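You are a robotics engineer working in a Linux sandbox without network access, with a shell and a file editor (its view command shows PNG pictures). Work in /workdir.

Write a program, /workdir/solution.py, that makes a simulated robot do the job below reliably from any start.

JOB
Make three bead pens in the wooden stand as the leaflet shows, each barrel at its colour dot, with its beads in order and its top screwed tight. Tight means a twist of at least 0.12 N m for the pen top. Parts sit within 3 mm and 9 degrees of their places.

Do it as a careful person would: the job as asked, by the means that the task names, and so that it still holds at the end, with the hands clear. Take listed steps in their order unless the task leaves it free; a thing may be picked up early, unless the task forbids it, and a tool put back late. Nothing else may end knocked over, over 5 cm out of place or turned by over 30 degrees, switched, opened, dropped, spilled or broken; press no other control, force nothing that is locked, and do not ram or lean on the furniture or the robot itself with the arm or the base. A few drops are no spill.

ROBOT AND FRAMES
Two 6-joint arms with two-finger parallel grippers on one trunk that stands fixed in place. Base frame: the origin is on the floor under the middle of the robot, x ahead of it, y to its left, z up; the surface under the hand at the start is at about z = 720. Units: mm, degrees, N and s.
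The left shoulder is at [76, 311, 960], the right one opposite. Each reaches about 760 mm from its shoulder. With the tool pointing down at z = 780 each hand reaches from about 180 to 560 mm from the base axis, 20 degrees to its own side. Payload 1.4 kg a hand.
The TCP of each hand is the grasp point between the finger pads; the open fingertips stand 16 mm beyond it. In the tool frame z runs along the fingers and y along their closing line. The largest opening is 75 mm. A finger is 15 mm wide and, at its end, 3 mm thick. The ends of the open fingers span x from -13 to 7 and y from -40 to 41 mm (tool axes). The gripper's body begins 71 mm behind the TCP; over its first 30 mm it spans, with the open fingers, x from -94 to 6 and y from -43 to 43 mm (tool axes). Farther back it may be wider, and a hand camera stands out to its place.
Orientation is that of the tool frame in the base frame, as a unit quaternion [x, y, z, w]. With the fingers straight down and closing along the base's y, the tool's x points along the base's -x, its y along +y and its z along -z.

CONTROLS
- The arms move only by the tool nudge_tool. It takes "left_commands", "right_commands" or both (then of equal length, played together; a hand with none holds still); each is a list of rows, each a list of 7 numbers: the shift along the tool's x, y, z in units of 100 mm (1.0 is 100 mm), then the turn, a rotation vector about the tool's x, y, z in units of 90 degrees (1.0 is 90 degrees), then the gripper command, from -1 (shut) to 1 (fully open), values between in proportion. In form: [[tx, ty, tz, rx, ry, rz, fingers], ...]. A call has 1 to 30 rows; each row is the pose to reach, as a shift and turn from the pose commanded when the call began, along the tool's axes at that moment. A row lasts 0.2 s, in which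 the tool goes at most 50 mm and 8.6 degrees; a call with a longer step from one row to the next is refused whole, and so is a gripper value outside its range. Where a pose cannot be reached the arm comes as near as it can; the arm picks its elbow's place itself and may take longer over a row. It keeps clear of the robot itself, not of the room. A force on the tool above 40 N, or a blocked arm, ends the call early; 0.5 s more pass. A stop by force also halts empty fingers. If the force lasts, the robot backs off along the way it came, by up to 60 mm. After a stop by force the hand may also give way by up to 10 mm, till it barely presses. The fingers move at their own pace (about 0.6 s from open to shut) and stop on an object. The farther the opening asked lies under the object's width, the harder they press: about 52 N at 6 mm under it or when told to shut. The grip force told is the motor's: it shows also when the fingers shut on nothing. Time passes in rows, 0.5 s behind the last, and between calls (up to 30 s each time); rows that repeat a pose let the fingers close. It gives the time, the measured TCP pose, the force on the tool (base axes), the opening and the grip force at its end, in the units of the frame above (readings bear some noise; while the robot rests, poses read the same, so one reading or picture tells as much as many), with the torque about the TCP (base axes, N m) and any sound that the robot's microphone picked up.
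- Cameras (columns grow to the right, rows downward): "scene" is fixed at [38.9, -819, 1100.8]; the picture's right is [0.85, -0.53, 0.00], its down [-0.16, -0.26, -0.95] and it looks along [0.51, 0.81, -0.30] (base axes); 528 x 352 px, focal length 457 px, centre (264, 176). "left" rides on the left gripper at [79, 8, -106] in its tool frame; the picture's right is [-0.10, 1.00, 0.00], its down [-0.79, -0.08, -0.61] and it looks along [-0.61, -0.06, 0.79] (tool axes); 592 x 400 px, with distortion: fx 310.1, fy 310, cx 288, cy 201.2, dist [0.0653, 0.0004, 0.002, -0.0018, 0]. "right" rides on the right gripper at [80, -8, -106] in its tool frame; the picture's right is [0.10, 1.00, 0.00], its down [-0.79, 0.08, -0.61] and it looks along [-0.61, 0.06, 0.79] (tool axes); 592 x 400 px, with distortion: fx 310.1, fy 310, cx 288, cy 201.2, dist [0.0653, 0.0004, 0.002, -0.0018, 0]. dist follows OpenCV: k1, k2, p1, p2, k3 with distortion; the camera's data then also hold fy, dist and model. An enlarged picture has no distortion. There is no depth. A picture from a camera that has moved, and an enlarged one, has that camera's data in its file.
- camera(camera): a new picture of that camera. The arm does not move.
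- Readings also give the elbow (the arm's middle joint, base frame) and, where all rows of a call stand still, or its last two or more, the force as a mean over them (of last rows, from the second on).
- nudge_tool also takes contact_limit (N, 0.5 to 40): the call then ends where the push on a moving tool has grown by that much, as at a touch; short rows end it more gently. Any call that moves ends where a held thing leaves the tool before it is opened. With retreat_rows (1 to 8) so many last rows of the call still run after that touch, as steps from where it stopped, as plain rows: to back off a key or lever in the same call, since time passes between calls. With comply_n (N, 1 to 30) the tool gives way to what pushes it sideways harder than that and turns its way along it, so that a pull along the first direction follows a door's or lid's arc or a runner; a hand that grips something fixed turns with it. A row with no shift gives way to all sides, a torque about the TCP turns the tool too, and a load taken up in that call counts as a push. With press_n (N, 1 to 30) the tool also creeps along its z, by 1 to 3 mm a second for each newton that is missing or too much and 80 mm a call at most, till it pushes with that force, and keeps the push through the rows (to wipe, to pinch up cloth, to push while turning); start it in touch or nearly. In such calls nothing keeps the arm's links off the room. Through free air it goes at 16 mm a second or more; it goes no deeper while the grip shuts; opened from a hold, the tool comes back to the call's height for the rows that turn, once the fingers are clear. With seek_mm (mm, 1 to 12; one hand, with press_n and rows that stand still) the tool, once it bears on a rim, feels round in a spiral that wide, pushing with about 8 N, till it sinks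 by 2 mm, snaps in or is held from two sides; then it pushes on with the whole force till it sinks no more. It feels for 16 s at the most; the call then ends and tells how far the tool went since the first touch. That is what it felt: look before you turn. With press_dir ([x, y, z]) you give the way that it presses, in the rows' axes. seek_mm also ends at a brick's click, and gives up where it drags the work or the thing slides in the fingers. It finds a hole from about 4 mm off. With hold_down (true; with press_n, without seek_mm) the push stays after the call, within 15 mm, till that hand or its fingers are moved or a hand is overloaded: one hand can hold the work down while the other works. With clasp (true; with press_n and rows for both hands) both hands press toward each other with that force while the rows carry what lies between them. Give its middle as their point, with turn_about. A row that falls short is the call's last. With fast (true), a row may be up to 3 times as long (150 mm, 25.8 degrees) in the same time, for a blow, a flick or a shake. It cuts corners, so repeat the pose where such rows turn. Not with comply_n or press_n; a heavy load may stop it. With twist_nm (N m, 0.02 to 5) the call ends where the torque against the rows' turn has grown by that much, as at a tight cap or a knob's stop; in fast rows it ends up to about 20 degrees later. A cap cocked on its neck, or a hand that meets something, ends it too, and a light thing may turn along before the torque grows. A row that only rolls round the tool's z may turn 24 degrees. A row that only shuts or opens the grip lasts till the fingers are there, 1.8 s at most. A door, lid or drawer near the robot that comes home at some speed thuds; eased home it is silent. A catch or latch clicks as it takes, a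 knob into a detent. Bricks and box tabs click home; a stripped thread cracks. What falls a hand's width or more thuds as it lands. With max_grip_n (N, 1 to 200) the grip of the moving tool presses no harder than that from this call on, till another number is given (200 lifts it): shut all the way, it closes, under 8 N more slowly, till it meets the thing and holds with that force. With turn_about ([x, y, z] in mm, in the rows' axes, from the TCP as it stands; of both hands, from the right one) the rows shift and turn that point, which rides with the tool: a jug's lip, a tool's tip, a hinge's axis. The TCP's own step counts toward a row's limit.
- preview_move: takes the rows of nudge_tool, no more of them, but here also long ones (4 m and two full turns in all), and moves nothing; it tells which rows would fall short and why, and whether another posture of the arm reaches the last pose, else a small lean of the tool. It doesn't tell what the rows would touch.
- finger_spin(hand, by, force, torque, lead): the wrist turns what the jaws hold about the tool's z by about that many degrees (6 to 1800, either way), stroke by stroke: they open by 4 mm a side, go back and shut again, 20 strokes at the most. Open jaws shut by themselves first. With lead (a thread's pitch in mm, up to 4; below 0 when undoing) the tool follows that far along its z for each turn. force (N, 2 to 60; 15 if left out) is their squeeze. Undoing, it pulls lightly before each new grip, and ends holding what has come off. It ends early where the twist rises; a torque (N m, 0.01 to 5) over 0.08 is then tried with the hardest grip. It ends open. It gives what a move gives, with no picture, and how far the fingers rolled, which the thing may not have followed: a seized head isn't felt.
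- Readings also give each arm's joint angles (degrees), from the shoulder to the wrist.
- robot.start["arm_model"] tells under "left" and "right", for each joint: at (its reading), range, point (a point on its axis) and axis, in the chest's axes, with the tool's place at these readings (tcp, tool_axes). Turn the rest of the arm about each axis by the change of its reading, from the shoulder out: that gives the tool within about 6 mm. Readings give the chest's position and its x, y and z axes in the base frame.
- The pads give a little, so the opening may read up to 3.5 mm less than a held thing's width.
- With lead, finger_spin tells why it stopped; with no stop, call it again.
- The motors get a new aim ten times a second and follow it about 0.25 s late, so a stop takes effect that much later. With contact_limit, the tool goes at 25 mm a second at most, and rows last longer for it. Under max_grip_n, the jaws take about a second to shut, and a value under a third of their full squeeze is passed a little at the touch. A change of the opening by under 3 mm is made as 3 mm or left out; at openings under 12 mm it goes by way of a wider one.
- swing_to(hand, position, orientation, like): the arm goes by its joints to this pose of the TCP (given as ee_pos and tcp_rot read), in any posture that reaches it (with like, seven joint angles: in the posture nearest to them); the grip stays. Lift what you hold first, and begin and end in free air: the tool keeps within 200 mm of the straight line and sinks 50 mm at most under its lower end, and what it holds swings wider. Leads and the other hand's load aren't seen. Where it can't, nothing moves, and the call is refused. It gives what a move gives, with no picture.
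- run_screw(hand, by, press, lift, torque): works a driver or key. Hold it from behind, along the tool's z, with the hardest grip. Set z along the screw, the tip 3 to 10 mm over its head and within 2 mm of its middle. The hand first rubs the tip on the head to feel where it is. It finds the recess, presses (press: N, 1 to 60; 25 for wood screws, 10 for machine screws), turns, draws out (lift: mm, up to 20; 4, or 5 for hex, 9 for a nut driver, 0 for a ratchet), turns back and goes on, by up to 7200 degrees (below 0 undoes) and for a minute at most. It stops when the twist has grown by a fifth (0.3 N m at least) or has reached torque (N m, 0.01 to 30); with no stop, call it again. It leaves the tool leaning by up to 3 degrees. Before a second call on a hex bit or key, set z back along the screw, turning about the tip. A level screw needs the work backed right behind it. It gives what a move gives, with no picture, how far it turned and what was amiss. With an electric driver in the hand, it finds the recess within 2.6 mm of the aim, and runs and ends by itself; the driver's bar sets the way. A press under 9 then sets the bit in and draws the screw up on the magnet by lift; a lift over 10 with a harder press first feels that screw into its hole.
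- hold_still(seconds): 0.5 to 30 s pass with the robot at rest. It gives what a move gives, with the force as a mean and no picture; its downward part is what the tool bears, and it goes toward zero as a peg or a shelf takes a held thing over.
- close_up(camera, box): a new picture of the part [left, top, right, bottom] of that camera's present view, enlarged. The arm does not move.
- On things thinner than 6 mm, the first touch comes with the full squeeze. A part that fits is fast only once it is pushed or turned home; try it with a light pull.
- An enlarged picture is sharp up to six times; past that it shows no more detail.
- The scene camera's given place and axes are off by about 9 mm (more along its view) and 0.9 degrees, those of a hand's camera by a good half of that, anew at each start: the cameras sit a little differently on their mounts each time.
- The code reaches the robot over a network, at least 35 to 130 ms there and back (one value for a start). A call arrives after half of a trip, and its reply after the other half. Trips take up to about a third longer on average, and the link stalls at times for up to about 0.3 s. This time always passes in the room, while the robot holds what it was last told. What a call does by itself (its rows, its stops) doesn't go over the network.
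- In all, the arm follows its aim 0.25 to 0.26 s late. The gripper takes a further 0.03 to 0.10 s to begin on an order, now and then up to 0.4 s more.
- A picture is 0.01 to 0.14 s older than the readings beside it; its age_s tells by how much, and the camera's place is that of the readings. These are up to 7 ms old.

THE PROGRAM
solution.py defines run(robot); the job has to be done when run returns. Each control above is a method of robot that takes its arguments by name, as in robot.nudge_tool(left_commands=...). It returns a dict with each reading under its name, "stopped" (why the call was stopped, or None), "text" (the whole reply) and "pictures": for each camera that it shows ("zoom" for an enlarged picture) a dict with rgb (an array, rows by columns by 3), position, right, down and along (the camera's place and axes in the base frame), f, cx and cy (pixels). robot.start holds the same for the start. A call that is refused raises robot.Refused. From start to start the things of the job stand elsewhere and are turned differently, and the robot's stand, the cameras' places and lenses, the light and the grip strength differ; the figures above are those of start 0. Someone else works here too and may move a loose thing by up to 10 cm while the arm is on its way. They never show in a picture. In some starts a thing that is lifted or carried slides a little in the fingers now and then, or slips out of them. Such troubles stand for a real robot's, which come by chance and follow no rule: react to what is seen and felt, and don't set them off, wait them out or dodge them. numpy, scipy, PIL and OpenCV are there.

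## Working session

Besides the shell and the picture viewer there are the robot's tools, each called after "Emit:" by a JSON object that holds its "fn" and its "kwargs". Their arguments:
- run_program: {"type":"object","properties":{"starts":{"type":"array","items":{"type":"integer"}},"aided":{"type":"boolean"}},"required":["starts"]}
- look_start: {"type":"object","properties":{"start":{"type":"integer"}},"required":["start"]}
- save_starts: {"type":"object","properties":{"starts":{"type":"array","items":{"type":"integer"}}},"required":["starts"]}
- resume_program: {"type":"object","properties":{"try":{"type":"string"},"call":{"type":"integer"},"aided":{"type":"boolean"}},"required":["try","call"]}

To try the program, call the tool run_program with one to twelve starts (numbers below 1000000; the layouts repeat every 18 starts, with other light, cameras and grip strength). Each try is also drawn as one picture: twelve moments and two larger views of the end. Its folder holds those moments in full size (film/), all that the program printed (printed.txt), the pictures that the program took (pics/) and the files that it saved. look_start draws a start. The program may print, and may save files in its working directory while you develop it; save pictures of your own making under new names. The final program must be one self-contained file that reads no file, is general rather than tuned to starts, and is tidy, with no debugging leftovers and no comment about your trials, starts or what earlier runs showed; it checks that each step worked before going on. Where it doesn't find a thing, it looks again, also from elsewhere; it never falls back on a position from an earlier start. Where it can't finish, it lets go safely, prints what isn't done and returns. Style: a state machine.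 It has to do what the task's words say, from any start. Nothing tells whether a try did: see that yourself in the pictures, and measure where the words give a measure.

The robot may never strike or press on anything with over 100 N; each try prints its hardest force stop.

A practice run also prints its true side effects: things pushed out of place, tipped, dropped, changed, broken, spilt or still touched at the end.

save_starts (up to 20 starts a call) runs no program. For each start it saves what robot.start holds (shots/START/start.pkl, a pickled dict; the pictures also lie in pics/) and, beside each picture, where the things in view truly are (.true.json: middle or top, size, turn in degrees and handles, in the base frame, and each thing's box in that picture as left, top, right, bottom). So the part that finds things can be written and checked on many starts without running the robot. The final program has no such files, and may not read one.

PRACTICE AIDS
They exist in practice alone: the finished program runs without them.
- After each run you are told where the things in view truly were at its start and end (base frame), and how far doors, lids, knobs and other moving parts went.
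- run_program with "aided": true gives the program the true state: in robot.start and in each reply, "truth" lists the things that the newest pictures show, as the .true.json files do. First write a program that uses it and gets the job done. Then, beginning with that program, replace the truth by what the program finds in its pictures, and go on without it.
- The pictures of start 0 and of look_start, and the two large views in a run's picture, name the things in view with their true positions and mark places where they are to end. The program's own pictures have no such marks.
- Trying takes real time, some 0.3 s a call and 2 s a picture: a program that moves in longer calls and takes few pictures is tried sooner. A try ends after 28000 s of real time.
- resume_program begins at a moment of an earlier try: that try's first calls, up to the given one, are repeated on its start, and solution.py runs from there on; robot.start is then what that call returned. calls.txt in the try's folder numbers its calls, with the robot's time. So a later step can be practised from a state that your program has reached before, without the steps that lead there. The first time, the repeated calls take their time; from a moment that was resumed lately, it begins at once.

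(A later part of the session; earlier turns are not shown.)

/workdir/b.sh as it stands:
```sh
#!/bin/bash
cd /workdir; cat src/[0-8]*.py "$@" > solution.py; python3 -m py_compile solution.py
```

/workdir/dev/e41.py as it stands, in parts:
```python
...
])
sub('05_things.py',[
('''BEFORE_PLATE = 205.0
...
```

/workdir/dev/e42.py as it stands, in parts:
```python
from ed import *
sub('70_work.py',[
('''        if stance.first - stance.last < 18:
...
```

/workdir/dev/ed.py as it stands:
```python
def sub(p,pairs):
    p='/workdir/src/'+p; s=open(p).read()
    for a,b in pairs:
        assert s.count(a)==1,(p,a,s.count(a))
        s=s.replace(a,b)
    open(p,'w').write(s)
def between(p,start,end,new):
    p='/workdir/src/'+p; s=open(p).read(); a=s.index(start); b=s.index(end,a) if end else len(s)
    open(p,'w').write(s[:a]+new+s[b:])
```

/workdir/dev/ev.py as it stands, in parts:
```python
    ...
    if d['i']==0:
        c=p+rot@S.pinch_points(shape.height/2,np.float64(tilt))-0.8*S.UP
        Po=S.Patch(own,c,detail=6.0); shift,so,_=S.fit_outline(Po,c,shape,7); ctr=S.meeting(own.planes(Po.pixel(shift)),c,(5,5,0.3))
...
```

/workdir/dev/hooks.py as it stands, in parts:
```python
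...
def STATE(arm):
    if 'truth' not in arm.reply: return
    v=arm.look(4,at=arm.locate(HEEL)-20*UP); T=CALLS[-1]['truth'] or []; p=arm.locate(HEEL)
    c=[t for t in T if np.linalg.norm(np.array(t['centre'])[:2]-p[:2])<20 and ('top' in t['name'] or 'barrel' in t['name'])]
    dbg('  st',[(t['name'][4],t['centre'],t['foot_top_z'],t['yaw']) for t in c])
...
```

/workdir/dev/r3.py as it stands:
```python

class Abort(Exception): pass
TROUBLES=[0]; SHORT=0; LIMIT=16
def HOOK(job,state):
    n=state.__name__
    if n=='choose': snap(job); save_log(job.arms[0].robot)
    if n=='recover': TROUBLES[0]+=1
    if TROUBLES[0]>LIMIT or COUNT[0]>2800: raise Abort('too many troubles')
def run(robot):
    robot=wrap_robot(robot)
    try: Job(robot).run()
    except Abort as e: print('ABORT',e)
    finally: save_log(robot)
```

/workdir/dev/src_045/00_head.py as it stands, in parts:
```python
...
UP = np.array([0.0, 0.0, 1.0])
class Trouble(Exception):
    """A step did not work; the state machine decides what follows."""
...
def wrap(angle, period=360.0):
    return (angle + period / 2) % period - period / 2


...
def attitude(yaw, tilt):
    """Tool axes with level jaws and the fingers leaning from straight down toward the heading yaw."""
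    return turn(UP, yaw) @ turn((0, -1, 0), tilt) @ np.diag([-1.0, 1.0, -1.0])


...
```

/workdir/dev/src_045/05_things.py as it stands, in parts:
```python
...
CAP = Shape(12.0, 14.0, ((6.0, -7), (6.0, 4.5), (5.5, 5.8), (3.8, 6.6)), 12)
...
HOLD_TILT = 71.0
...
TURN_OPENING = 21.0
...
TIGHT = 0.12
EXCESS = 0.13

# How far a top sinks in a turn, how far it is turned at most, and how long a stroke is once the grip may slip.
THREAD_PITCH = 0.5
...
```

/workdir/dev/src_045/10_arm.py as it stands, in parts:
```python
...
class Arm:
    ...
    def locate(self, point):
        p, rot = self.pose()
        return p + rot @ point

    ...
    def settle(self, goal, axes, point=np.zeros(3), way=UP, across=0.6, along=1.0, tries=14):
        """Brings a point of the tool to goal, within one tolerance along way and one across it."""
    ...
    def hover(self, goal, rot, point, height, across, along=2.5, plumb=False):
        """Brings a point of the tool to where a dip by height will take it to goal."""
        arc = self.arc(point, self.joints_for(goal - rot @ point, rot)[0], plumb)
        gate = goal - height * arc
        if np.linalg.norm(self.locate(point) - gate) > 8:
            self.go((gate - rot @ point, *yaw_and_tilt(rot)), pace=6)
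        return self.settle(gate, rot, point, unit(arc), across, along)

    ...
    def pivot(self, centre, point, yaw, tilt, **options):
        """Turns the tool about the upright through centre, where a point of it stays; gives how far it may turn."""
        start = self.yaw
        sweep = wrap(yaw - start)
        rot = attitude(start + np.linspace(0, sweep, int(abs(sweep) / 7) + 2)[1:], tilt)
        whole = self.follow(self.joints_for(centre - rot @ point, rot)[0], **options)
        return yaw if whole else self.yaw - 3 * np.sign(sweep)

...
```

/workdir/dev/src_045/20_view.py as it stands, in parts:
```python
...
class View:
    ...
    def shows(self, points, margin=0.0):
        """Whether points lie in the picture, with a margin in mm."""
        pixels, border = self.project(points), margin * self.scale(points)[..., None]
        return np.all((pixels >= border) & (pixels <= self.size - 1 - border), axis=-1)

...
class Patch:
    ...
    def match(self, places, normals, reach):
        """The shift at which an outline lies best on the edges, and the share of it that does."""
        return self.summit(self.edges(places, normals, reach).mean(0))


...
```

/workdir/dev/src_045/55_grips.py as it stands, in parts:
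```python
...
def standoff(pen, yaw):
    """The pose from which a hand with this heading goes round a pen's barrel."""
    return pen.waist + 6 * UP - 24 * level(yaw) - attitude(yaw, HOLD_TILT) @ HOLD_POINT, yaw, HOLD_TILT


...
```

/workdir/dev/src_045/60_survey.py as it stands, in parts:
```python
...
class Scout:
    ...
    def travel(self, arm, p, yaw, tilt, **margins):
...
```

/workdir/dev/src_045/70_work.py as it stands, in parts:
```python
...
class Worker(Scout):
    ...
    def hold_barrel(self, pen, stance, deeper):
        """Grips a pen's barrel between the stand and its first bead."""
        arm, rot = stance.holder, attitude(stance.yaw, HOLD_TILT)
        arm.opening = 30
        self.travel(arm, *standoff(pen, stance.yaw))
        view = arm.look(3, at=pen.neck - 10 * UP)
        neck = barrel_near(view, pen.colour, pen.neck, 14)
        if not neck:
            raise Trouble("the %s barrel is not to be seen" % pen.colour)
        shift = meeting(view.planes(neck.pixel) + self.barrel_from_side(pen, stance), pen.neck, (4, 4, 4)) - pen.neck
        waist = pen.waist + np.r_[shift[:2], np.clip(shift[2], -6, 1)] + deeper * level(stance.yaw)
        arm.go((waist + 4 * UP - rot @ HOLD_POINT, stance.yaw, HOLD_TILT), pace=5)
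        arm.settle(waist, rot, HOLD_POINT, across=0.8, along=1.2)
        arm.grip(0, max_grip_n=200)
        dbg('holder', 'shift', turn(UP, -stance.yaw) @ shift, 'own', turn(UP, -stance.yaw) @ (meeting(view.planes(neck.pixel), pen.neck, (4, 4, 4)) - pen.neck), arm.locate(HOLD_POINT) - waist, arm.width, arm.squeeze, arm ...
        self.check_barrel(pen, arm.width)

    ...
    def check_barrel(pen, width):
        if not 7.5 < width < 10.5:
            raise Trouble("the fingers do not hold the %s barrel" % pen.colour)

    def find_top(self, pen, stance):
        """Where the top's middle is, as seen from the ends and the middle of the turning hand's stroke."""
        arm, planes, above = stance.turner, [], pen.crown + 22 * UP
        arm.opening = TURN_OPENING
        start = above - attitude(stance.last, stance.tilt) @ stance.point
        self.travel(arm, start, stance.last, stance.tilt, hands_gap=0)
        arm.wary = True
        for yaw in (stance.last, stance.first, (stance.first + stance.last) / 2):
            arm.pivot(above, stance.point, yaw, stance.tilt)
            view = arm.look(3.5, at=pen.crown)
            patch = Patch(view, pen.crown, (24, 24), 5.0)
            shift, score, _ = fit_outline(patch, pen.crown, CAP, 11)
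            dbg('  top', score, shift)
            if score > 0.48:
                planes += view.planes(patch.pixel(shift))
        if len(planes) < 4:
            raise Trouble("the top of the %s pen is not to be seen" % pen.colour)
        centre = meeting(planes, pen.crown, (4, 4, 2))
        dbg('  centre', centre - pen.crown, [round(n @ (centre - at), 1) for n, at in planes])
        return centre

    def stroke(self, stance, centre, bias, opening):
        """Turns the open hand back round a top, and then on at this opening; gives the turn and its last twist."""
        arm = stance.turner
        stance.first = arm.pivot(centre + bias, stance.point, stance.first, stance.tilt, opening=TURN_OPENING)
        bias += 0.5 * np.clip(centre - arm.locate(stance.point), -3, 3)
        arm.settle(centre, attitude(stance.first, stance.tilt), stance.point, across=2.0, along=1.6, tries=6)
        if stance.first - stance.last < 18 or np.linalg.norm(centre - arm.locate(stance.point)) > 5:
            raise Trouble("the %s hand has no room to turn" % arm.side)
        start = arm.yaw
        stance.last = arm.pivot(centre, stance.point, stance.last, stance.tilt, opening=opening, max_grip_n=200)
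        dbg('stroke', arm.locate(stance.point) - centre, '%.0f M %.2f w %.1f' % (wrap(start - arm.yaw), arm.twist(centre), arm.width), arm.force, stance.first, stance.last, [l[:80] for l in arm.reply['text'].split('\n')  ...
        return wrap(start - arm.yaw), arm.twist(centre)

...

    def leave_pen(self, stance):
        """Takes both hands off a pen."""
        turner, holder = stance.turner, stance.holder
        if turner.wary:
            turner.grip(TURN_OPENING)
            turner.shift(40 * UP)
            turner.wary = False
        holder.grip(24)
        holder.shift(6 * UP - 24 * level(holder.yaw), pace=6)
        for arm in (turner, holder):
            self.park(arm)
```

```bash
cd /workdir/dev; python3 - <<'E'
from ed import *
between('05_things.py','# How far a top sinks in a turn',None,'''# How far a top sinks in a turn, and how far it is turned at least and at most.
THREAD_PITCH = 0.5
LEAST_TURN = 1350.0
MOST_TURN = 2400.0

# How long a stroke is at least, and at most once the grip may slip; and by how much it is cut where it is hindered.
LEAST_STROKE = 18.0
SHORT_STROKE = 45.0
STROKE_CUT = 8.0
''')
sub('70_work.py',[('''        arm, rot = stance.holder, attitude(stance.yaw, HOLD_TILT)
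        arm.opening = 30
        self.travel(arm, *standoff(pen, stance.yaw))
''','''        arm, rot, start = stance.holder, attitude(stance.yaw, HOLD_TILT), standoff(pen, stance.yaw)
        arm.opening = 30
        self.travel(arm, *start)
        arm.settle(start[0], rot, across=4.5, along=9.0, tries=5)
'''),('''            if score > 0.48:
                planes += view''','''            if score > 0.5:
                planes += view''')])
between('70_work.py','    def stroke(self','    def leave_pen','''    def wind_back(self, stance, centre, bias):
        """Turns the open hand back round a top; tells whether it has come in line there."""
        arm, lag = stance.turner, stance.turner.lag.copy()
        stance.first = arm.pivot(centre + bias, stance.point, stance.first, stance.tilt, opening=TURN_OPENING)
        if stance.first - stance.last < LEAST_STROKE:
            raise Trouble("the %s hand has no room to turn" % arm.side)
        miss = centre - arm.locate(stance.point)
        bias += 0.5 * np.clip(miss, -3, 3)
        if np.hypot(*miss[:2]) < 7:
            arm.settle(centre, attitude(stance.first, stance.tilt), stance.point, across=2.0, along=1.6, tries=5)
        in_line = np.linalg.norm(centre - arm.locate(stance.point)) < 5
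        if not in_line:
            dbg('CUT first', stance.first, miss, centre - arm.locate(stance.point), arm.q)
            arm.lag = lag
        return in_line

    def stroke(self, stance, centre, bias, opening):
        """Turns the open hand back round a top, and then on at this opening; gives the turn and its last twist.

        The stroke is cut at an end where the hand does not stay in line with the top.
        """
        arm = stance.turner
        while not self.wind_back(stance, centre, bias):
            stance.first -= STROKE_CUT
            arm.pivot(centre, stance.point, stance.last, stance.tilt)
        start = arm.yaw
        stance.last = arm.pivot(centre, stance.point, stance.last, stance.tilt, opening=opening, max_grip_n=200)
        dbg('stroke', arm.locate(stance.point) - centre, '%.0f M %.2f w %.1f' % (wrap(start - arm.yaw), arm.twist(centre), arm.width), arm.force, stance.first, stance.last, [l[:80] for l in arm.reply['text'].split('\\n') if not l.startswith(('left','right','chest','time'))])
        if np.hypot(*(centre - arm.locate(stance.point))[:2]) > 7:
            dbg('CUT last', stance.last)
            stance.last += STROKE_CUT
        return wrap(start - arm.yaw), arm.twist(centre)

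    def tighten(self, pen, stance):
        """Turns a top stroke by stroke, until it has time and again taken more than the twist asked for.

        The twist counts from what the open hand shows. While the top cannot have
        come down its thread yet, a high twist means that the hand is hindered.
        """
        arm, bias, limit = stance.turner, np.zeros(3), max(MOST_TURN, pen.turned + 400)
        centre = self.find_top(pen, stance)
        arm.hover(centre, attitude(arm.yaw, stance.tilt), stance.point, 0, 1.5, 2.0)
        idle = np.median([self.stroke(stance, centre, bias, TURN_OPENING)[1] for _ in range(3)])
        while pen.excess < EXCESS:
            if pen.turned > limit:
                raise Trouble("the top of the %s pen does not get tight" % pen.colour)
            if pen.excess > 0:
                stance.first = min(stance.first, stance.last + SHORT_STROKE)
            turned, twist = self.stroke(stance, centre, bias, 0)
            self.check_barrel(pen, arm.reply[stance.holder.side + "_grip_width"])
            if abs(arm.width - CAP.width + 1) > 2:
                raise Trouble("the fingers did not stay on the top of the %s pen" % pen.colour)
            pen.turned, pen.twist = pen.turned + max(turned, 10), twist - idle
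            if pen.turned > LEAST_TURN:
                pen.excess = max(pen.excess + np.clip(pen.twist - TIGHT, -0.03, 0.05), 0)
            elif pen.twist > TIGHT:
                dbg('CUT twist', stance.last, pen.turned, pen.twist)
                stance.last += STROKE_CUT
            else:
                idle += 0.2 * min(pen.twist, 0)
            if pen.excess == 0:
                centre = centre - THREAD_PITCH * turned / 360 * UP
        dbg('TIGHT', pen.colour, pen.turned, pen.twist, idle)
        pen.tight = True

''')
E
cat strip.py; python3 - <<'E'
import glob,re,numpy as np
# how often would a loose stroke have counted as hindered in the older logs
n=k=0
for f in sorted(glob.glob('/workdir/runs/04[0-2]_*/dbg.txt')):
    turned={}; pen=None
    for l in open(f):
        m=re.match(r'\s*\d+ STATE screw (\w+)',l)
        if m: pen=m[1]; idle=[]; hits=0
        m=re.match(r'\s*(\d+) stroke \[(.*?)\] \[(.*?)\] (\d+) M (\S+) w (\S+)',l)
        if m:
            if float(m[6])>18: idle.append(float(m[5])); base=np.median(idle); continue
            turned[pen]=turned.get(pen,0)+float(m[4]); tw=float(m[5])-base
            if turned[pen]<1350:
                n+=1
                if tw>0.12: k+=1; print(f[-22:],m[1],pen,turned[pen],round(tw,2),idle)
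                else: base+=0.2*min(tw,0)
print(n,k)
E
```

```text
import glob,re,sys
out=[]
for f in sorted(glob.glob('/workdir/src/[0-8]*.py')):
    for l in open(f):
        if re.match(r'\s*(dbg|HOOK|PULL)\(',l): continue
        out.append(l)
s=re.sub(r'\n+(# -{20,})',r'\n\n\n\1',''.join(out)); open(sys.argv[1],'w').write(s)
for k,l in enumerate(s.split('\n')):
    if len(l)>120: print('long',k+1,len(l))
s/041_start110/dbg.txt 1071 pink 156.0 0.17 [0.44, 0.01, 0.04]
s/041_start110/dbg.txt 1075 pink 234.0 0.14 [0.44, 0.01, 0.04]
1801 2
```

```bash
cd /workdir; ./b.sh dev/hooks.py dev/r3.py
```

```text
(no output)
```

Emit:
{"fn": "run_program", "kwargs": {"starts": [141,159,140,143,162,164]}}

```text
start 141: the program ran to its end; ended at 3978 s after 2977 calls; force stops 0; side effects: bp purple is still touched; bp top2 is still touched; picture: runs/046_start141/film.png
truly, at the start (base frame, mm): pen barrel middle [645.0, -270.0, 796.0], turned -90.0 degrees; round bead middle [492.0, 311.0, 733.0], turned -36.0 degrees; faceted bead middle [452.0, -251.0, 733.0], turned -105.0 degrees; flat bead middle [456.0, 385.0, 730.0], turned -131.0 degrees; round bead middle [619.0, 206.0, 733.0], turned 37.0 degrees; pen barrel middle [645.0, -170.0, 796.0], turned -90.0 degrees; round bead middle [416.0, -194.0, 733.0], turned -42.0 degrees; flat bead middle [455.0, 240.0, 730.0], turned -90.0 degrees; round bead middle [623.0, 339.0, 733.0], turned 72.0 degrees; faceted bead middle [491.0, 266.0, 733.0], turned -67.0 degrees; pen barrel middle [645.0, -220.0, 796.0], turned -90.0 degrees; faceted bead middle [455.0, 295.0, 733.0], turned -90.0 degrees; round bead middle [565.0, 324.0, 733.0], turned 37.0 degrees; round bead middle [464.0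, -361.0, 733.0], turned 148.0 degrees; flat bead middle [521.0, 369.0, 730.0], turned -139.0 degrees; pen top middle [421.0, 86.0, 733.0], turned 73.0 degrees
truly, at the end (base frame, mm): pen barrel middle [557.0, 111.0, 802.0], turned -78.0 degrees; faceted bead middle [556.0, 110.0, 837.0], turned -60.0 degrees; flat bead middle [559.0, 47.0, 834.0], turned -158.0 degrees; round bead middle [555.0, 109.0, 859.0], turned 63.0 degrees; pen barrel middle [559.0, 45.0, 802.0], turned -7.0 degrees; flat bead middle [555.0, 110.0, 848.0], turned -115.0 degrees; round bead middle [556.0, 111.0, 823.0], turned 36.0 degrees; faceted bead middle [559.0, 48.0, 859.0], turned -56.0 degrees; pen barrel middle [559.0, -26.0, 802.0], turned -80.0 degrees; faceted bead middle [559.0, -26.0, 823.0], turned -146.0 degrees; round bead middle [559.0, -26.0, 837.0], turned -24.0 degrees; round bead middle [559.0, -25.0, 851.0], turned -179.0 degrees; flat bead middle [559.0, -25.0, 862.0], turned 106.0 degrees; pen top middle [559.0, 48.0, 872.0], turned -171.0 degrees; pen top middle [554.0, 109.0, 872.0], turned -163.0 degrees; pen top middle [559.0, -25.0, 873.0], turned 37.0 degrees
Trouble at 1314 s: the top part did not come between the fingers
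Trouble at 1905 s: the fingers did not stay on the top of the teal pen
Trouble at 2284 s: the fingers did not stay on the top of the teal pen
Trouble at 2482 s: the left hand has no room to turn
Trouble at 2603 s: the left hand has no room to turn
Trouble at 2770 s: the left hand has no room to turn
Trouble at 2944 s: the left hand has no room to turn
Trouble at 3063 s: the left hand has no room to turn
Trouble at 3248 s: the right hand has no room to turn
Trouble at 3379 s: the left hand has no room to turn
Trouble at 3585 s: the left hand has no room to turn
ABORT too many troubles

start 159: the program ran to its end; ended at 3050 s after 2213 calls; force stops 0; side effects: none; picture: runs/046_start159/film.png
truly, at the start (base frame, mm): pen barrel middle [645.0, -270.0, 796.0], turned -90.0 degrees; round bead middle [492.0, 311.0, 733.0], turned -36.0 degrees; faceted bead middle [452.0, -251.0, 733.0], turned -105.0 degrees; flat bead middle [456.0, 385.0, 730.0], turned -131.0 degrees; round bead middle [619.0, 206.0, 733.0], turned 37.0 degrees; pen barrel middle [645.0, -170.0, 796.0], turned -90.0 degrees; round bead middle [416.0, -194.0, 733.0], turned -42.0 degrees; flat bead middle [455.0, 240.0, 730.0], turned -90.0 degrees; round bead middle [623.0, 339.0, 733.0], turned 72.0 degrees; faceted bead middle [491.0, 266.0, 733.0], turned -67.0 degrees; pen barrel middle [645.0, -220.0, 796.0], turned -90.0 degrees; faceted bead middle [455.0, 295.0, 733.0], turned -90.0 degrees; round bead middle [565.0, 324.0, 733.0], turned 37.0 degrees; round bead middle [464.0, -361.0, 733.0], turned 149.0 degrees; flat bead middle [521.0, 369.0, 730.0], turned -139.0 degrees; pen top middle [421.0, 86.0, 733.0], turned 73.0 degrees
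truly, at the end (base frame, mm): pen barrel middle [564.0, 118.0, 802.0], turned -78.0 degrees; round bead middle [559.0, 46.0, 845.0], turned 159.0 degrees; faceted bead middle [930.0, -99.0, 728.0], turned 74.0 degrees; flat bead middle [560.0, 46.0, 834.0], turned 138.0 degrees; round bead middle [618.0, 204.0, 733.0], turned 37.0 degrees; pen barrel middle [562.0, 47.0, 802.0], turned -34.0 degrees; round bead middle [561.0, 47.0, 823.0], turned -14.0 degrees; flat bead middle [454.0, 238.0, 730.0], turned -90.0 degrees; round bead middle [564.0, 118.0, 823.0], turned 48.0 degrees; faceted bead middle [558.0, 46.0, 859.0], turned -137.0 degrees; pen barrel middle [563.0, -23.0, 802.0], turned -77.0 degrees; faceted bead middle [563.0, -24.0, 823.0], turned -141.0 degrees; round bead middle [562.0, -24.0, 837.0], turned -21.0 degrees; round bead middle [562.0, -24.0, 851.0], turned -160.0 degrees; flat bead middle [561.0, -24.0, 862.0], turned 150.0 degrees; pen top middle [562.0, -25.0, 872.0], turned -29.0 degrees
Trouble at 652 s: the pink part is not on the pink pen
Trouble at 813 s: no pink part is to be found
Trouble at 973 s: no pink part is to be found
Trouble at 1122 s: no pink part is to be found
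Trouble at 1640 s: the top part did not come between the fingers
Trouble at 1935 s: the left hand has no room to turn
Trouble at 2040 s: the right hand has no room to turn
Trouble at 2202 s: the left hand has no room to turn
Trouble at 2526 s: the left hand has no room to turn
Not done: the pink pen.
Done: the teal pen; its top took 0.22 N m after 1432 degrees.
Done: the purple pen; its top took 0.20 N m after 1576 degrees.

start 140: the program ran to its end; ended at 2459 s after 1705 calls; force stops 0; side effects: none; picture: runs/046_start140/film.png
truly, at the start (base frame, mm): pen barrel middle [545.0, -370.0, 796.0], turned -90.0 degrees; round bead middle [405.0, 177.0, 733.0], turned 90.0 degrees; faceted bead middle [308.0, -233.0, 733.0], turned -11.0 degrees; flat bead middle [352.0, 269.0, 730.0], turned -120.0 degrees; round bead middle [523.0, 113.0, 733.0], turned -72.0 degrees; pen barrel middle [545.0, -270.0, 796.0], turned -90.0 degrees; round bead middle [343.0, -210.0, 733.0], turned 40.0 degrees; flat bead middle [342.0, 110.0, 730.0], turned 9.0 degrees; round bead middle [451.0, 298.0, 733.0], turned -157.0 degrees; faceted bead middle [419.0, 88.0, 733.0], turned -118.0 degrees; pen barrel middle [545.0, -320.0, 796.0], turned -90.0 degrees; faceted bead middle [355.0, 195.0, 733.0], turned -90.0 degrees; round bead middle [518.0, 165.0, 733.0], turned -161.0 degrees; round bead middle [291.0, -369.0, 727.0], turned 38.0 degrees; flat bead middle [383.0, 308.0, 730.0], turned -162.0 degrees; pen top middle [318.0, 46.0, 733.0], turned 77.0 degrees
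truly, at the end (base frame, mm): pen barrel middle [464.0, 23.0, 802.0], turned -80.0 degrees; round bead middle [461.0, -50.0, 845.0], turned 74.0 degrees; faceted bead middle [463.0, 25.0, 837.0], turned -21.0 degrees; flat bead middle [463.0, 25.0, 848.0], turned -145.0 degrees; round bead middle [463.0, 26.0, 859.0], turned -134.0 degrees; pen barrel middle [463.0, -50.0, 802.0], turned -27.0 degrees; round bead middle [462.0, -50.0, 823.0], turned 71.0 degrees; flat bead middle [461.0, -50.0, 834.0], turned -3.0 degrees; round bead middle [463.0, 24.0, 823.0], turned 155.0 degrees; faceted bead middle [461.0, -51.0, 859.0], turned -109.0 degrees; pen barrel middle [467.0, -120.0, 802.0], turned -57.0 degrees; faceted bead middle [467.0, -121.0, 823.0], turned -118.0 degrees; round bead middle [468.0, -121.0, 837.0], turned 156.0 degrees; round bead middle [468.0, -121.0, 851.0], turned 108.0 degrees; flat bead middle [468.0, -121.0, 862.0], turned 91.0 degrees; pen top middle [462.0, 26.0, 872.0], turned -80.0 degrees
Trouble at 1135 s: the fingers did not close on the top part
Trouble at 1176 s: the fingers did not close on the top part
Done: the pink pen; its top took 0.18 N m after 1619 degrees.
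Done: the teal pen; its top took 0.18 N m after 1477 degrees.
Done: the purple pen; its top took 0.24 N m after 1609 degrees.

start 143: the program ran to its end; ended at 2163 s after 1362 calls; force stops 0; side effects: none; picture: runs/046_start143/film.png
truly, at the start (base frame, mm): pen barrel middle [545.0, -270.0, 796.0], turned -90.0 degrees; round bead middle [432.0, 318.0, 733.0], turned -4.0 degrees; faceted bead middle [397.0, -234.0, 733.0], turned -26.0 degrees; flat bead middle [350.0, 399.0, 730.0], turned 3.0 degrees; round bead middle [515.0, 217.0, 733.0], turned 36.0 degrees; pen barrel middle [545.0, -170.0, 796.0], turned -90.0 degrees; round bead middle [311.0, -174.0, 733.0], turned -72.0 degrees; flat bead middle [389.0, 197.0, 730.0], turned -59.0 degrees; round bead middle [467.0, 383.0, 733.0], turned 92.0 degrees; faceted bead middle [434.0, 225.0, 733.0], turned -81.0 degrees; pen barrel middle [545.0, -220.0, 796.0], turned -90.0 degrees; faceted bead middle [355.0, 295.0, 733.0], turned -90.0 degrees; round bead middle [518.0, 280.0, 733.0], turned 5.0 degrees; round bead middle [309.0, -266.0, 733.0], turned 143.0 degrees; flat bead middle [415.0, 350.0, 730.0], turned -90.0 degrees; pen top middle [294.0, 81.0, 727.0], turned 100.0 degrees
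truly, at the end (base frame, mm): round bead middle [468.0, 119.0, 823.0], turned -40.0 degrees; flat bead middle [463.0, 52.0, 834.0], turned -61.0 degrees; round bead middle [469.0, 119.0, 859.0], turned 8.0 degrees; pen barrel middle [464.0, 52.0, 802.0], turned -79.0 degrees; flat bead middle [469.0, 119.0, 848.0], turned -78.0 degrees; round bead middle [462.0, 52.0, 845.0], turned 44.0 degrees; faceted bead middle [462.0, 53.0, 859.0], turned -136.0 degrees; pen barrel middle [467.0, -20.0, 802.0], turned -66.0 degrees; faceted bead middle [467.0, -20.0, 823.0], turned -140.0 degrees; round bead middle [467.0, -21.0, 837.0], turned -41.0 degrees; round bead middle [468.0, -21.0, 851.0], turned 162.0 degrees; flat bead middle [467.0, -21.0, 862.0], turned -65.0 degrees; pen top middle [461.0, 53.0, 872.0], turned 29.0 degrees; pen top middle [468.0, -22.0, 872.0], turned -88.0 degrees; pen top middle [470.0, 119.0, 872.0], turned -48.0 degrees; yellow t-shirt middle [490.0, 640.0, 752.0], its own corners (two of the hem, then the upper outer ends) [[494.0, 561.0, 721.0], [491.0, 633.0, 721.0], [593.0, 679.0, 721.0], [414.0, 579.0, 721.0]], the middle of its top edge [515.0, 734.0, 722.0], 21% lying open
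Trouble at 1553 s: the left hand has no room to turn
Done: the pink pen; its top took 0.25 N m after 1641 degrees.
Done: the teal pen; its top took 0.21 N m after 1521 degrees.
Done: the purple pen; its top took 0.21 N m after 1651 degrees.

start 162: the program ran to its end; ended at 2578 s after 1781 calls; force stops 0; side effects: none; picture: runs/046_start162/film.png
truly, at the start (base frame, mm): pen barrel middle [595.0, -370.0, 796.0], turned -90.0 degrees; round bead middle [465.0, 195.0, 733.0], turned -90.0 degrees; faceted bead middle [428.0, -328.0, 733.0], turned 148.0 degrees; flat bead middle [405.0, 250.0, 730.0], turned -90.0 degrees; round bead middle [540.0, 159.0, 733.0], turned -65.0 degrees; pen barrel middle [595.0, -270.0, 796.0], turned -90.0 degrees; round bead middle [375.0, -276.0, 733.0], turned -123.0 degrees; flat bead middle [427.0, 107.0, 730.0], turned 33.0 degrees; round bead middle [575.0, 245.0, 733.0], turned -4.0 degrees; faceted bead middle [488.0, 84.0, 733.0], turned -115.0 degrees; pen barrel middle [595.0, -320.0, 796.0], turned -90.0 degrees; faceted bead middle [434.0, 198.0, 733.0], turned -176.0 degrees; round bead middle [525.0, 195.0, 733.0], turned -90.0 degrees; flat bead middle [473.0, 233.0, 730.0], turned 78.0 degrees; pen top middle [435.0, 0.0, 733.0], turned 177.0 degrees; pen top middle [369.0, -68.0, 733.0], turned -173.0 degrees
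truly, at the end (base frame, mm): pen barrel middle [516.0, 19.0, 802.0], turned -84.0 degrees; round bead middle [516.0, 19.0, 823.0], turned -120.0 degrees; faceted bead middle [516.0, 18.0, 837.0], turned 179.0 degrees; flat bead middle [517.0, 18.0, 848.0], turned -146.0 degrees; round bead middle [516.0, 18.0, 859.0], turned -122.0 degrees; pen barrel middle [518.0, -52.0, 802.0], turned -41.0 degrees; flat bead middle [519.0, -52.0, 834.0], turned 20.0 degrees; round bead middle [520.0, -52.0, 845.0], turned -48.0 degrees; faceted bead middle [520.0, -52.0, 859.0], turned 132.0 degrees; pen barrel middle [517.0, -122.0, 802.0], turned -66.0 degrees; faceted bead middle [518.0, -122.0, 823.0], turned -179.0 degrees; round bead middle [518.0, -122.0, 837.0], turned -136.0 degrees; round bead middle [519.0, -123.0, 851.0], turned -47.0 degrees; flat bead middle [519.0, -123.0, 862.0], turned -49.0 degrees; pen top middle [521.0, -53.0, 872.0], turned 134.0 degrees; pen top middle [516.0, 19.0, 872.0], turned -110.0 degrees
Trouble at 879 s: the red part is not where it was
Trouble at 2125 s: the right hand has no room to turn
Done: the pink pen; its top took 0.22 N m after 1936 degrees.
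Done: the teal pen; its top took 0.20 N m after 1541 degrees.
Done: the purple pen; its top took 0.21 N m after 2271 degrees.

start 164: the program ran to its end; ended at 2750 s after 1694 calls; force stops 0; side effects: none; picture: runs/046_start164/film.png
truly, at the start (base frame, mm): pen barrel middle [495.0, -370.0, 796.0], turned -90.0 degrees; round bead middle [365.0, 195.0, 733.0], turned -90.0 degrees; faceted bead middle [239.0, -282.0, 728.0], turned -1.0 degrees; flat bead middle [307.0, 313.0, 730.0], turned 136.0 degrees; round bead middle [479.0, 130.0, 733.0], turned 74.0 degrees; pen barrel middle [495.0, -270.0, 796.0], turned -90.0 degrees; round bead middle [289.0, -215.0, 733.0], turned -54.0 degrees; flat bead middle [314.0, 98.0, 730.0], turned -4.0 degrees; round bead middle [465.0, 306.0, 733.0], turned 20.0 degrees; faceted bead middle [365.0, 140.0, 733.0], turned -90.0 degrees; pen barrel middle [495.0, -320.0, 796.0], turned -90.0 degrees; faceted bead middle [305.0, 195.0, 733.0], turned -90.0 degrees; round bead middle [403.0, 173.0, 733.0], turned -68.0 degrees; flat bead middle [342.0, 272.0, 730.0], turned -172.0 degrees; pen top middle [248.0, 78.0, 726.0], turned -85.0 degrees; pen top middle [301.0, -23.0, 733.0], turned 83.0 degrees
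truly, at the end (base frame, mm): round bead middle [415.0, 15.0, 823.0], turned -118.0 degrees; flat bead middle [415.0, 15.0, 848.0], turned 80.0 degrees; round bead middle [415.0, 14.0, 859.0], turned 28.0 degrees; pen barrel middle [415.0, -52.0, 802.0], turned -31.0 degrees; flat bead middle [413.0, -52.0, 834.0], turned -19.0 degrees; round bead middle [413.0, -52.0, 845.0], turned -37.0 degrees; faceted bead middle [412.0, -52.0, 859.0], turned -107.0 degrees; faceted bead middle [413.0, -121.0, 823.0], turned -114.0 degrees; round bead middle [413.0, -121.0, 837.0], turned -80.0 degrees; round bead middle [412.0, -121.0, 851.0], turned -48.0 degrees; flat bead middle [412.0, -120.0, 862.0], turned 154.0 degrees; pen top middle [412.0, -120.0, 872.0], turned 40.0 degrees; pen top middle [415.0, 13.0, 872.0], turned -58.0 degrees; pen top middle [411.0, -52.0, 872.0], turned -131.0 degrees; yellow t-shirt middle [440.0, 540.0, 752.0], its own corners (two of the hem, then the upper outer ends) [[444.0, 461.0, 721.0], [441.0, 533.0, 721.0], [544.0, 579.0, 721.0], [365.0, 479.0, 721.0]], the middle of its top edge [465.0, 634.0, 722.0], 21% lying open; project board middle [396.0, -51.0, 738.0], turned -90.0 degrees
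Trouble at 353 s: the white part does not go on the pink pen
Trouble at 385 s: the white part does not go on the pink pen
Trouble at 498 s: the blue part is not where it was
Trouble at 2578 s: the top of the purple pen does not get tight
Done: the pink pen; its top took 0.18 N m after 1618 degrees.
Done: the teal pen; its top took 0.27 N m after 1564 degrees.
Done: the purple pen; its top took 0.19 N m after 2542 degrees.
```

```bash
cd /workdir; ls runs | tail -7; grep -n "STATE screw\|stance\|merit\|CUT\|TROUBLE\|TIGHT\|holder\|  top\|centre" runs/046_start141/dbg.txt | awk -F: '$1>560' | cut -d: -f2- | sed 's/np.float64//g' | cut -c1-170 | sed -n '/STATE screw/,$p'
```

```text
045_start149
046_start140
046_start141
046_start143
046_start159
046_start162
046_start164
1076 STATE screw pink None 1489.00
1078 merit [  6.6   6.8   7.1   8.3  12.1  14.   15.   15.1  16.5  17.7  22.1  22.7  24.1  24.2  32.1  34.5  58.4 146.  289.9]
1078 stance left -80.00 60.00 70.00 20.00
1088 holder shift [ 2.9  0.5 -1.5] own [ 0.8  0.6 -2.3] [0.7 0.4 0.4] 9.20 51.40 [-1.2  1.   0.7]
1093   top 0.67 [-6.   1.2]
1097   top 0.60 [-0.8 -0.9]
1101   top 0.65 [-4.1  1.3]
1101   centre [0.8 7.  0.1] [(0.0), (-0.9), (-0.2), (1.8), (0.3), (-0.9)]
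1277 TIGHT pink 1757.69 0.24 0.09
1288 STATE screw teal None 1810.90
1289 merit [12.6 13.8 14.4 14.7 14.9 15.7 16.2 18.1 18.6 21.6 28.  29.8 50.5 81.1]
1289 stance right 30.00 40.00 -30.00 -80.00
1300 holder shift [ 6.1  3.2 -0.1] own [ 0.6  2.8 -2. ] [0.1 0.1 0.1] 9.20 50.90 [-1.2 -1.4  1. ]
1305   top 0.76 [2.8 1.1]
1309   top 0.71 [3. 0.]
1313   top 0.69 [3. 0.]
1313   centre [-2.5 -1.8  0.3] [(-0.0), (-0.2), (-0.1), (-0.1), (0.1), (0.4)]
1335 CUT first -30.00 [-5.1 -5.  -4. ] [-5.1 -5.  -4. ] [24.9 39.9 78.1 21.8 86.4 -3.4]
1339 CUT first -38.00 [ -1.  -13.9   5.6] [ -1.  -13.9   5.6] [ 23.4  40.7  77.9  23.9  81.8 -10.9]
1343 CUT first -46.00 [-1.  -9.3  5.2] [-1.  -9.3  5.2] [ 22.3  42.2  74.9  26.9  75.3 -18.1]
1347 CUT first -54.00 [ 2.9 -6.6  2.1] [ 2.9 -6.6  2.1] [ 21.4  43.4  71.7  31.4  69.5 -25.6]
1369 TROUBLE the fingers did not stay on the top of the teal pen
1517 STATE screw teal None 2132.80
1519 merit [13.2 13.6 14.1 14.7 16.  16.7 17.7 17.9 18.4 20.9 24.8 40.7 44.1 81.1]
1519 stance right 30.00 45.00 -10.00 -80.00
1530 holder shift [ 7.5 -0.6  0.2] own [ 0.8 -0.9 -2.1] [-0.3  0.8  0.2] 9.20 51.20 [-1.1 -0.5  0.8]
1535   top 0.56 [-2.7  1.5]
1539   top 0.43 [-1.5  0.9]
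1543   top 0.76 [-2.8  0.9]
1543   centre [2.4 1.4 1.3] [(0.0), (-0.6), (0.1), (0.5)]
1551 CUT first -10.00 [  4.  -24.9   7.1] [  4.  -24.9   7.1] [ 27.2  38.5  84.   17.6 103.8  12.4]
1555 CUT first -18.00 [ -0.3 -18.4   3.7] [ -0.3 -18.4   3.7] [25.9 38.1 84.1 15.8 96.7  5.8]
1599 CUT first -26.00 [ -1.7 -10.7   1.3] [ -1.7 -10.7   1.3] [25.1 37.6 85.4 13.2 90.4 -0.4]
1639 CUT last -80.00
1639 TROUBLE the fingers did not stay on the top of the teal pen
1656 STATE screw teal None 2316.30
1657 merit [13.2 13.6 14.1 14.7 16.  16.7 17.7 17.9 18.4 20.9 24.8 40.7 44.1 81.1]
1657 stance right 10.00 40.00 -30.00 -70.00
1667 holder shift [ 3.5  1.8 -0.1] own [ 0.3  1.6 -1.2] [-0.2 -0.1  0.7] 9.40 50.80 [-0.4 -0.9  0.4]
1672   top 0.72 [-2.4  1.4]
1676   top 0.31 [3.4 4. ]
1680   top 0.66 [-0.7  1. ]
1680   centre [ 3.4 -3.1 -0.6] [(0.1), (-0.3), (-0.1), (0.3)]
1744 CUT twist -70.00 465.82 0.12
1782 TROUBLE the left hand has no room to turn
1799 STATE screw teal None 2512.90
1800 merit [13.2 13.6 14.1 15.7 16.7 17.7 17.9 18.4 20.9 24.8 40.7 44.1 81.1]
1800 stance right 40.00 55.00 -60.00 -90.00
1813 holder shift [1.8 0.8 0.3] own [ 0.1  0.6 -0.4] [0.1 0.1 0.6] 9.20 50.90 [-0.6 -0.9  0.9]
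1818   top 0.53 [-9.2  6.8]
1822   top 0.62 [5.  0.2]
1826   top 0.66 [3.7 0.5]
1826   centre [  6.3 -22.3  -0. ] [(4.4), (-5.4), (0.5), (2.1), (-4.7), (3.4)]
1870 CUT last -90.00
1872 CUT first -60.00 [ 4.3 -9.3  9. ] [ 4.3 -9.3  9. ] [ 19.5  40.5  87.8   4.9  58.1 -24.8]
1876 TROUBLE the left hand has no room to turn
1893 STATE screw teal None 2635.50
1894 merit [13.5 13.6 13.8 14.6 15.4 17.2 17.3 17.6 20.9 24.8 31.8 44.6 68.1 85.8]
1894 stance right 20.00 40.00 -10.00 -60.00
1904 holder shift [6.2 3.9 0.3] own [ 0.3  3.5 -1.6] [0.6 0.5 1.3] 9.20 51.20 [-0.7 -0.2  0.3]
1909   top 0.74 [-0.2 -0.2]
1913   top 0.32 [4.  5.3]
1917   top 0.71 [-0.8 -1.1]
1917   centre [-0.4  1.2 -0.2] [(-0.0), (-0.5), (0.1), (0.5)]
1949 CUT first -10.00 [ 4.6 -6.7 -3.4] [ 4.6 -6.7 -3.4] [ 28.6  40.   77.7  25.  101.   15.4]
1953 CUT first -18.00 [ 6.  -4.  -7.2] [ 6.  -4.  -7.2] [27.6 38.8 78.8 23.9 95.2  8.4]
1999 CUT first -26.00 [ -2.2 -25.    5.1] [ -2.2 -25.    5.1] [24.9 39.7 79.9 22.4 91.8 -0.6]
2003 CUT first -34.00 [  0.  -21.2   6.1] [  0.  -21.2   6.1] [23.9 40.1 79.2 23.5 85.4 -7.3]
2007 CUT first -42.00 [ -0.  -16.6   5.9] [ -0.  -16.6   5.9] [ 22.9  41.3  76.7  25.9  79.2 -14.2]
2011 TROUBLE the left hand has no room to turn
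2028 STATE screw teal None 2800.50
2029 merit [13.5 13.6 13.8 14.6 15.4 17.2 17.3 17.6 20.9 24.8 31.8 44.6 68.1 85.8]
2029 stance right 30.00 45.00 -10.00 -80.00
2040 holder shift [ 9.2  1.5 -0. ] own [ 0.9  0.9 -2.9] [-0.   0.4  0.2] 9.20 51.10 [-0.9 -0.7  1.4]
2045   top 0.65 [-5.8 -0.3]
2049   top 0.53 [-4.  1.]
2053   top 0.67 [-5.3  0.1]
2053   centre [ 5.5  2.1 -0.4] [(0.1), (-0.5), (0.0), (0.1), (0.1), (0.4)]
2085 CUT first -10.00 [ 1.7 -3.2 -5.7] [-0.7  0.1 -5. ] [ 28.9  37.9  85.   12.6 101.8  14.5]
2089 CUT first -18.00 [  6.5 -23.3   3.1] [  6.5 -23.3   3.1] [26.4 37.  86.1 15.7 97.8  6.9]
2093 CUT first -26.00 [  4.4 -18.1   2.1] [  4.4 -18.1   2.1] [25.  37.1 85.8 15.  90.3  0.2]
2125 CUT first -34.00 [-4.3 -8.7  0.2] [-4.3 -8.7  0.2] [23.8 38.4 84.4 13.4 82.7 -8.1]
2129 CUT first -42.00 [ 4.4 -6.8 -2.1] [ 4.4 -6.8 -2.1] [ 22.9  38.5  82.4  18.1  77.  -13.1]
2143 CUT first -50.00 [ 4.  -4.8  4.5] [ 4.2 -1.8  4. ] [ 21.3  40.7  79.9  20.   69.5 -20.6]
2147 CUT first -58.00 [ 6.7 -2.8  5.8] [ 6.7 -2.8  5.8] [ 20.5  44.   73.1  28.6  64.4 -27.7]
2151 TROUBLE the left hand has no room to turn
2168 STATE screw teal None 2974.60
2169 merit [13.5 13.6 13.8 14.6 15.4 17.2 17.3 17.6 20.9 24.8 31.8 44.6 68.1 85.8]
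2169 stance right 10.00 40.00 -30.00 -70.00
2179 holder shift [2.1 2.6 0.1] own [ 0.   2.5 -0.6] [-0.   0.8  1.2] 9.20 51.10 [-0.4  0.3 -0.2]
2184   top 0.64 [3.9 0.1]
2188   top 0.35 [2.2 3.2]
2192   top 0.72 [ 4.4 -0.9]
2192   centre [-3.1 -3.2 -1. ] [(0.0), (-0.2), (-0.0), (0.2)]
2231 CUT first -36.62 [-0.8 -4.9 -5. ] [-1.9 -1.3 -4.6] [25.4 39.4 79.8 20.4 82.7 -7.3]
2247 CUT last -70.00
2249 TROUBLE the left hand has no room to turn
2267 STATE screw teal None 3095.10
2268 merit [13.5 13.6 13.8 14.6 15.4 17.2 17.3 17.6 20.9 24.8 31.8 44.6 68.1 85.8]
2268 stance left -30.00 50.00 80.00 50.00
2286 holder shift [ 4.7 -2.9 -1.3] own [ 0.7 -2.6 -2.6] [0.1 0.1 0.3] 9.20 51.50 [0.5 0.6 0.4]
2291   top 0.69 [-4.   0.5]
2295   top 0.71 [ 0.4 -1.5]
2299   top 0.67 [-1.8 -0.6]
2299   centre [ 0.7  7.  -2.2] [(0.7), (-1.1), (-0.2), (1.7), (-0.2), (-0.5)]
2311 CUT last 50.00
2393 CUT first 80.00 [2.9 1.3 2.1] [0.9 0.5 6.6] [ 27.   62.6  42.8  41.5  53.5 -39.9]
2397 TROUBLE the right hand has no room to turn
2414 STATE screw teal None 3280.20
2415 merit [13.5 13.6 13.8 14.6 15.4 17.2 17.3 17.6 20.9 24.8 31.8 44.6 68.1 85.8]
2415 stance right 20.00 40.00 -10.00 -60.00
2430 holder shift [3.8 4.3 1.4] own [-0.3  4.  -0. ] [0.3 0.5 0.9] 9.20 51.10 [ 0.1 -0.7  0.5]
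2435   top 0.77 [ 1.3 -0.4]
2439   top 0.35 [6.7 3.9]
2443   top 0.77 [ 1.1 -1.7]
2443   centre [-1.4 -0.3 -0.8] [(0.1), (-0.6), (0.0), (0.6)]
2481 CUT last -60.00
2489 CUT last -52.00
2502 TROUBLE the left hand has no room to turn
2521 STATE screw teal None 3410.30
2522 merit [13.5 13.6 13.8 14.6 15.4 17.2 17.3 17.6 20.9 24.8 31.8 44.6 68.1 85.8]
2522 stance right 30.00 45.00 -10.00 -80.00
2535 holder shift [5.3 2.5 0.3] own [ 0.3  2.1 -1.4] [-0.4 -0.1 -0.7] 9.20 50.60 [-0.6 -0.7 -0.3]
2540   top 0.61 [ 1.  -0.3]
2544   top 0.32 [ 4.7 -9.7]
2548   top 0.75 [ 0.9 -1.9]
2548   centre [-1.1 -0.2 -1.1] [(0.1), (-0.7), (0.0), (0.7)]
2582 CUT first -10.00 [  3.2 -27.1   4.7] [  3.2 -27.1   4.7] [ 28.4  37.6  85.7  16.9 105.3  13. ]
2586 CUT first -18.00 [  0.1 -22.4   4. ] [  0.1 -22.4   4. ] [26.9 37.2 86.3 15.  98.2  6.4]
2590 CUT first -26.00 [ -4.  -16.6   2.4] [ -4.  -16.6   2.4] [25.6 37.5 85.8 14.1 91.4 -0.2]
2594 CUT first -34.00 [ -4.6 -11.6   3.2] [ -4.6 -11.6   3.2] [24.  38.  85.3 14.  82.7 -7.9]
2626 CUT first -42.00 [-0.2 -8.1  0.6] [-0.2 -8.1  0.6] [ 23.5  37.7  85.1  15.1  78.2 -13.1]
2662 CUT first -50.00 [ 2.2  5.8 -5.7] [ 1.8  5.7 -3.9] [ 22.5  39.1  82.2  17.4  70.2 -19.8]
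2666 CUT first -58.00 [ 0.5 13.3 -5.8] [ 0.5 13.3 -5.8] [ 21.9  41.6  77.2  22.1  63.4 -27.4]
2670 TROUBLE the left hand has no room to turn
2687 STATE screw purple None 3616.20
2688 merit [ 4.1  5.   6.2  8.1  9.6 12.2 12.4 14.2 15.3 15.6 15.8 16.  16.5 20.6 21.1 24.7 45.6 50.3 61.5 77.4]
2688 stance right 90.00 50.00 -20.00 -70.00
2700 holder shift [ 0.9 -4.4 -4.9] own [ 1.6 -4.4 -4.7] [-0.4 -0.4 -0.2] 9.00 51.20 [-2.   0.6  1. ]
2705   top 0.74 [-0.1  1.7]
2709   top 0.78 [0.5 0.6]
2713   top 0.50 [0.7 0.8]
2713   centre [ 0.2 -0.9  0.9] [(0.2), (-0.7), (0.2), (0.4), (-0.3), (0.2)]
2977 TIGHT purple 1676.69 0.26 0.09
```

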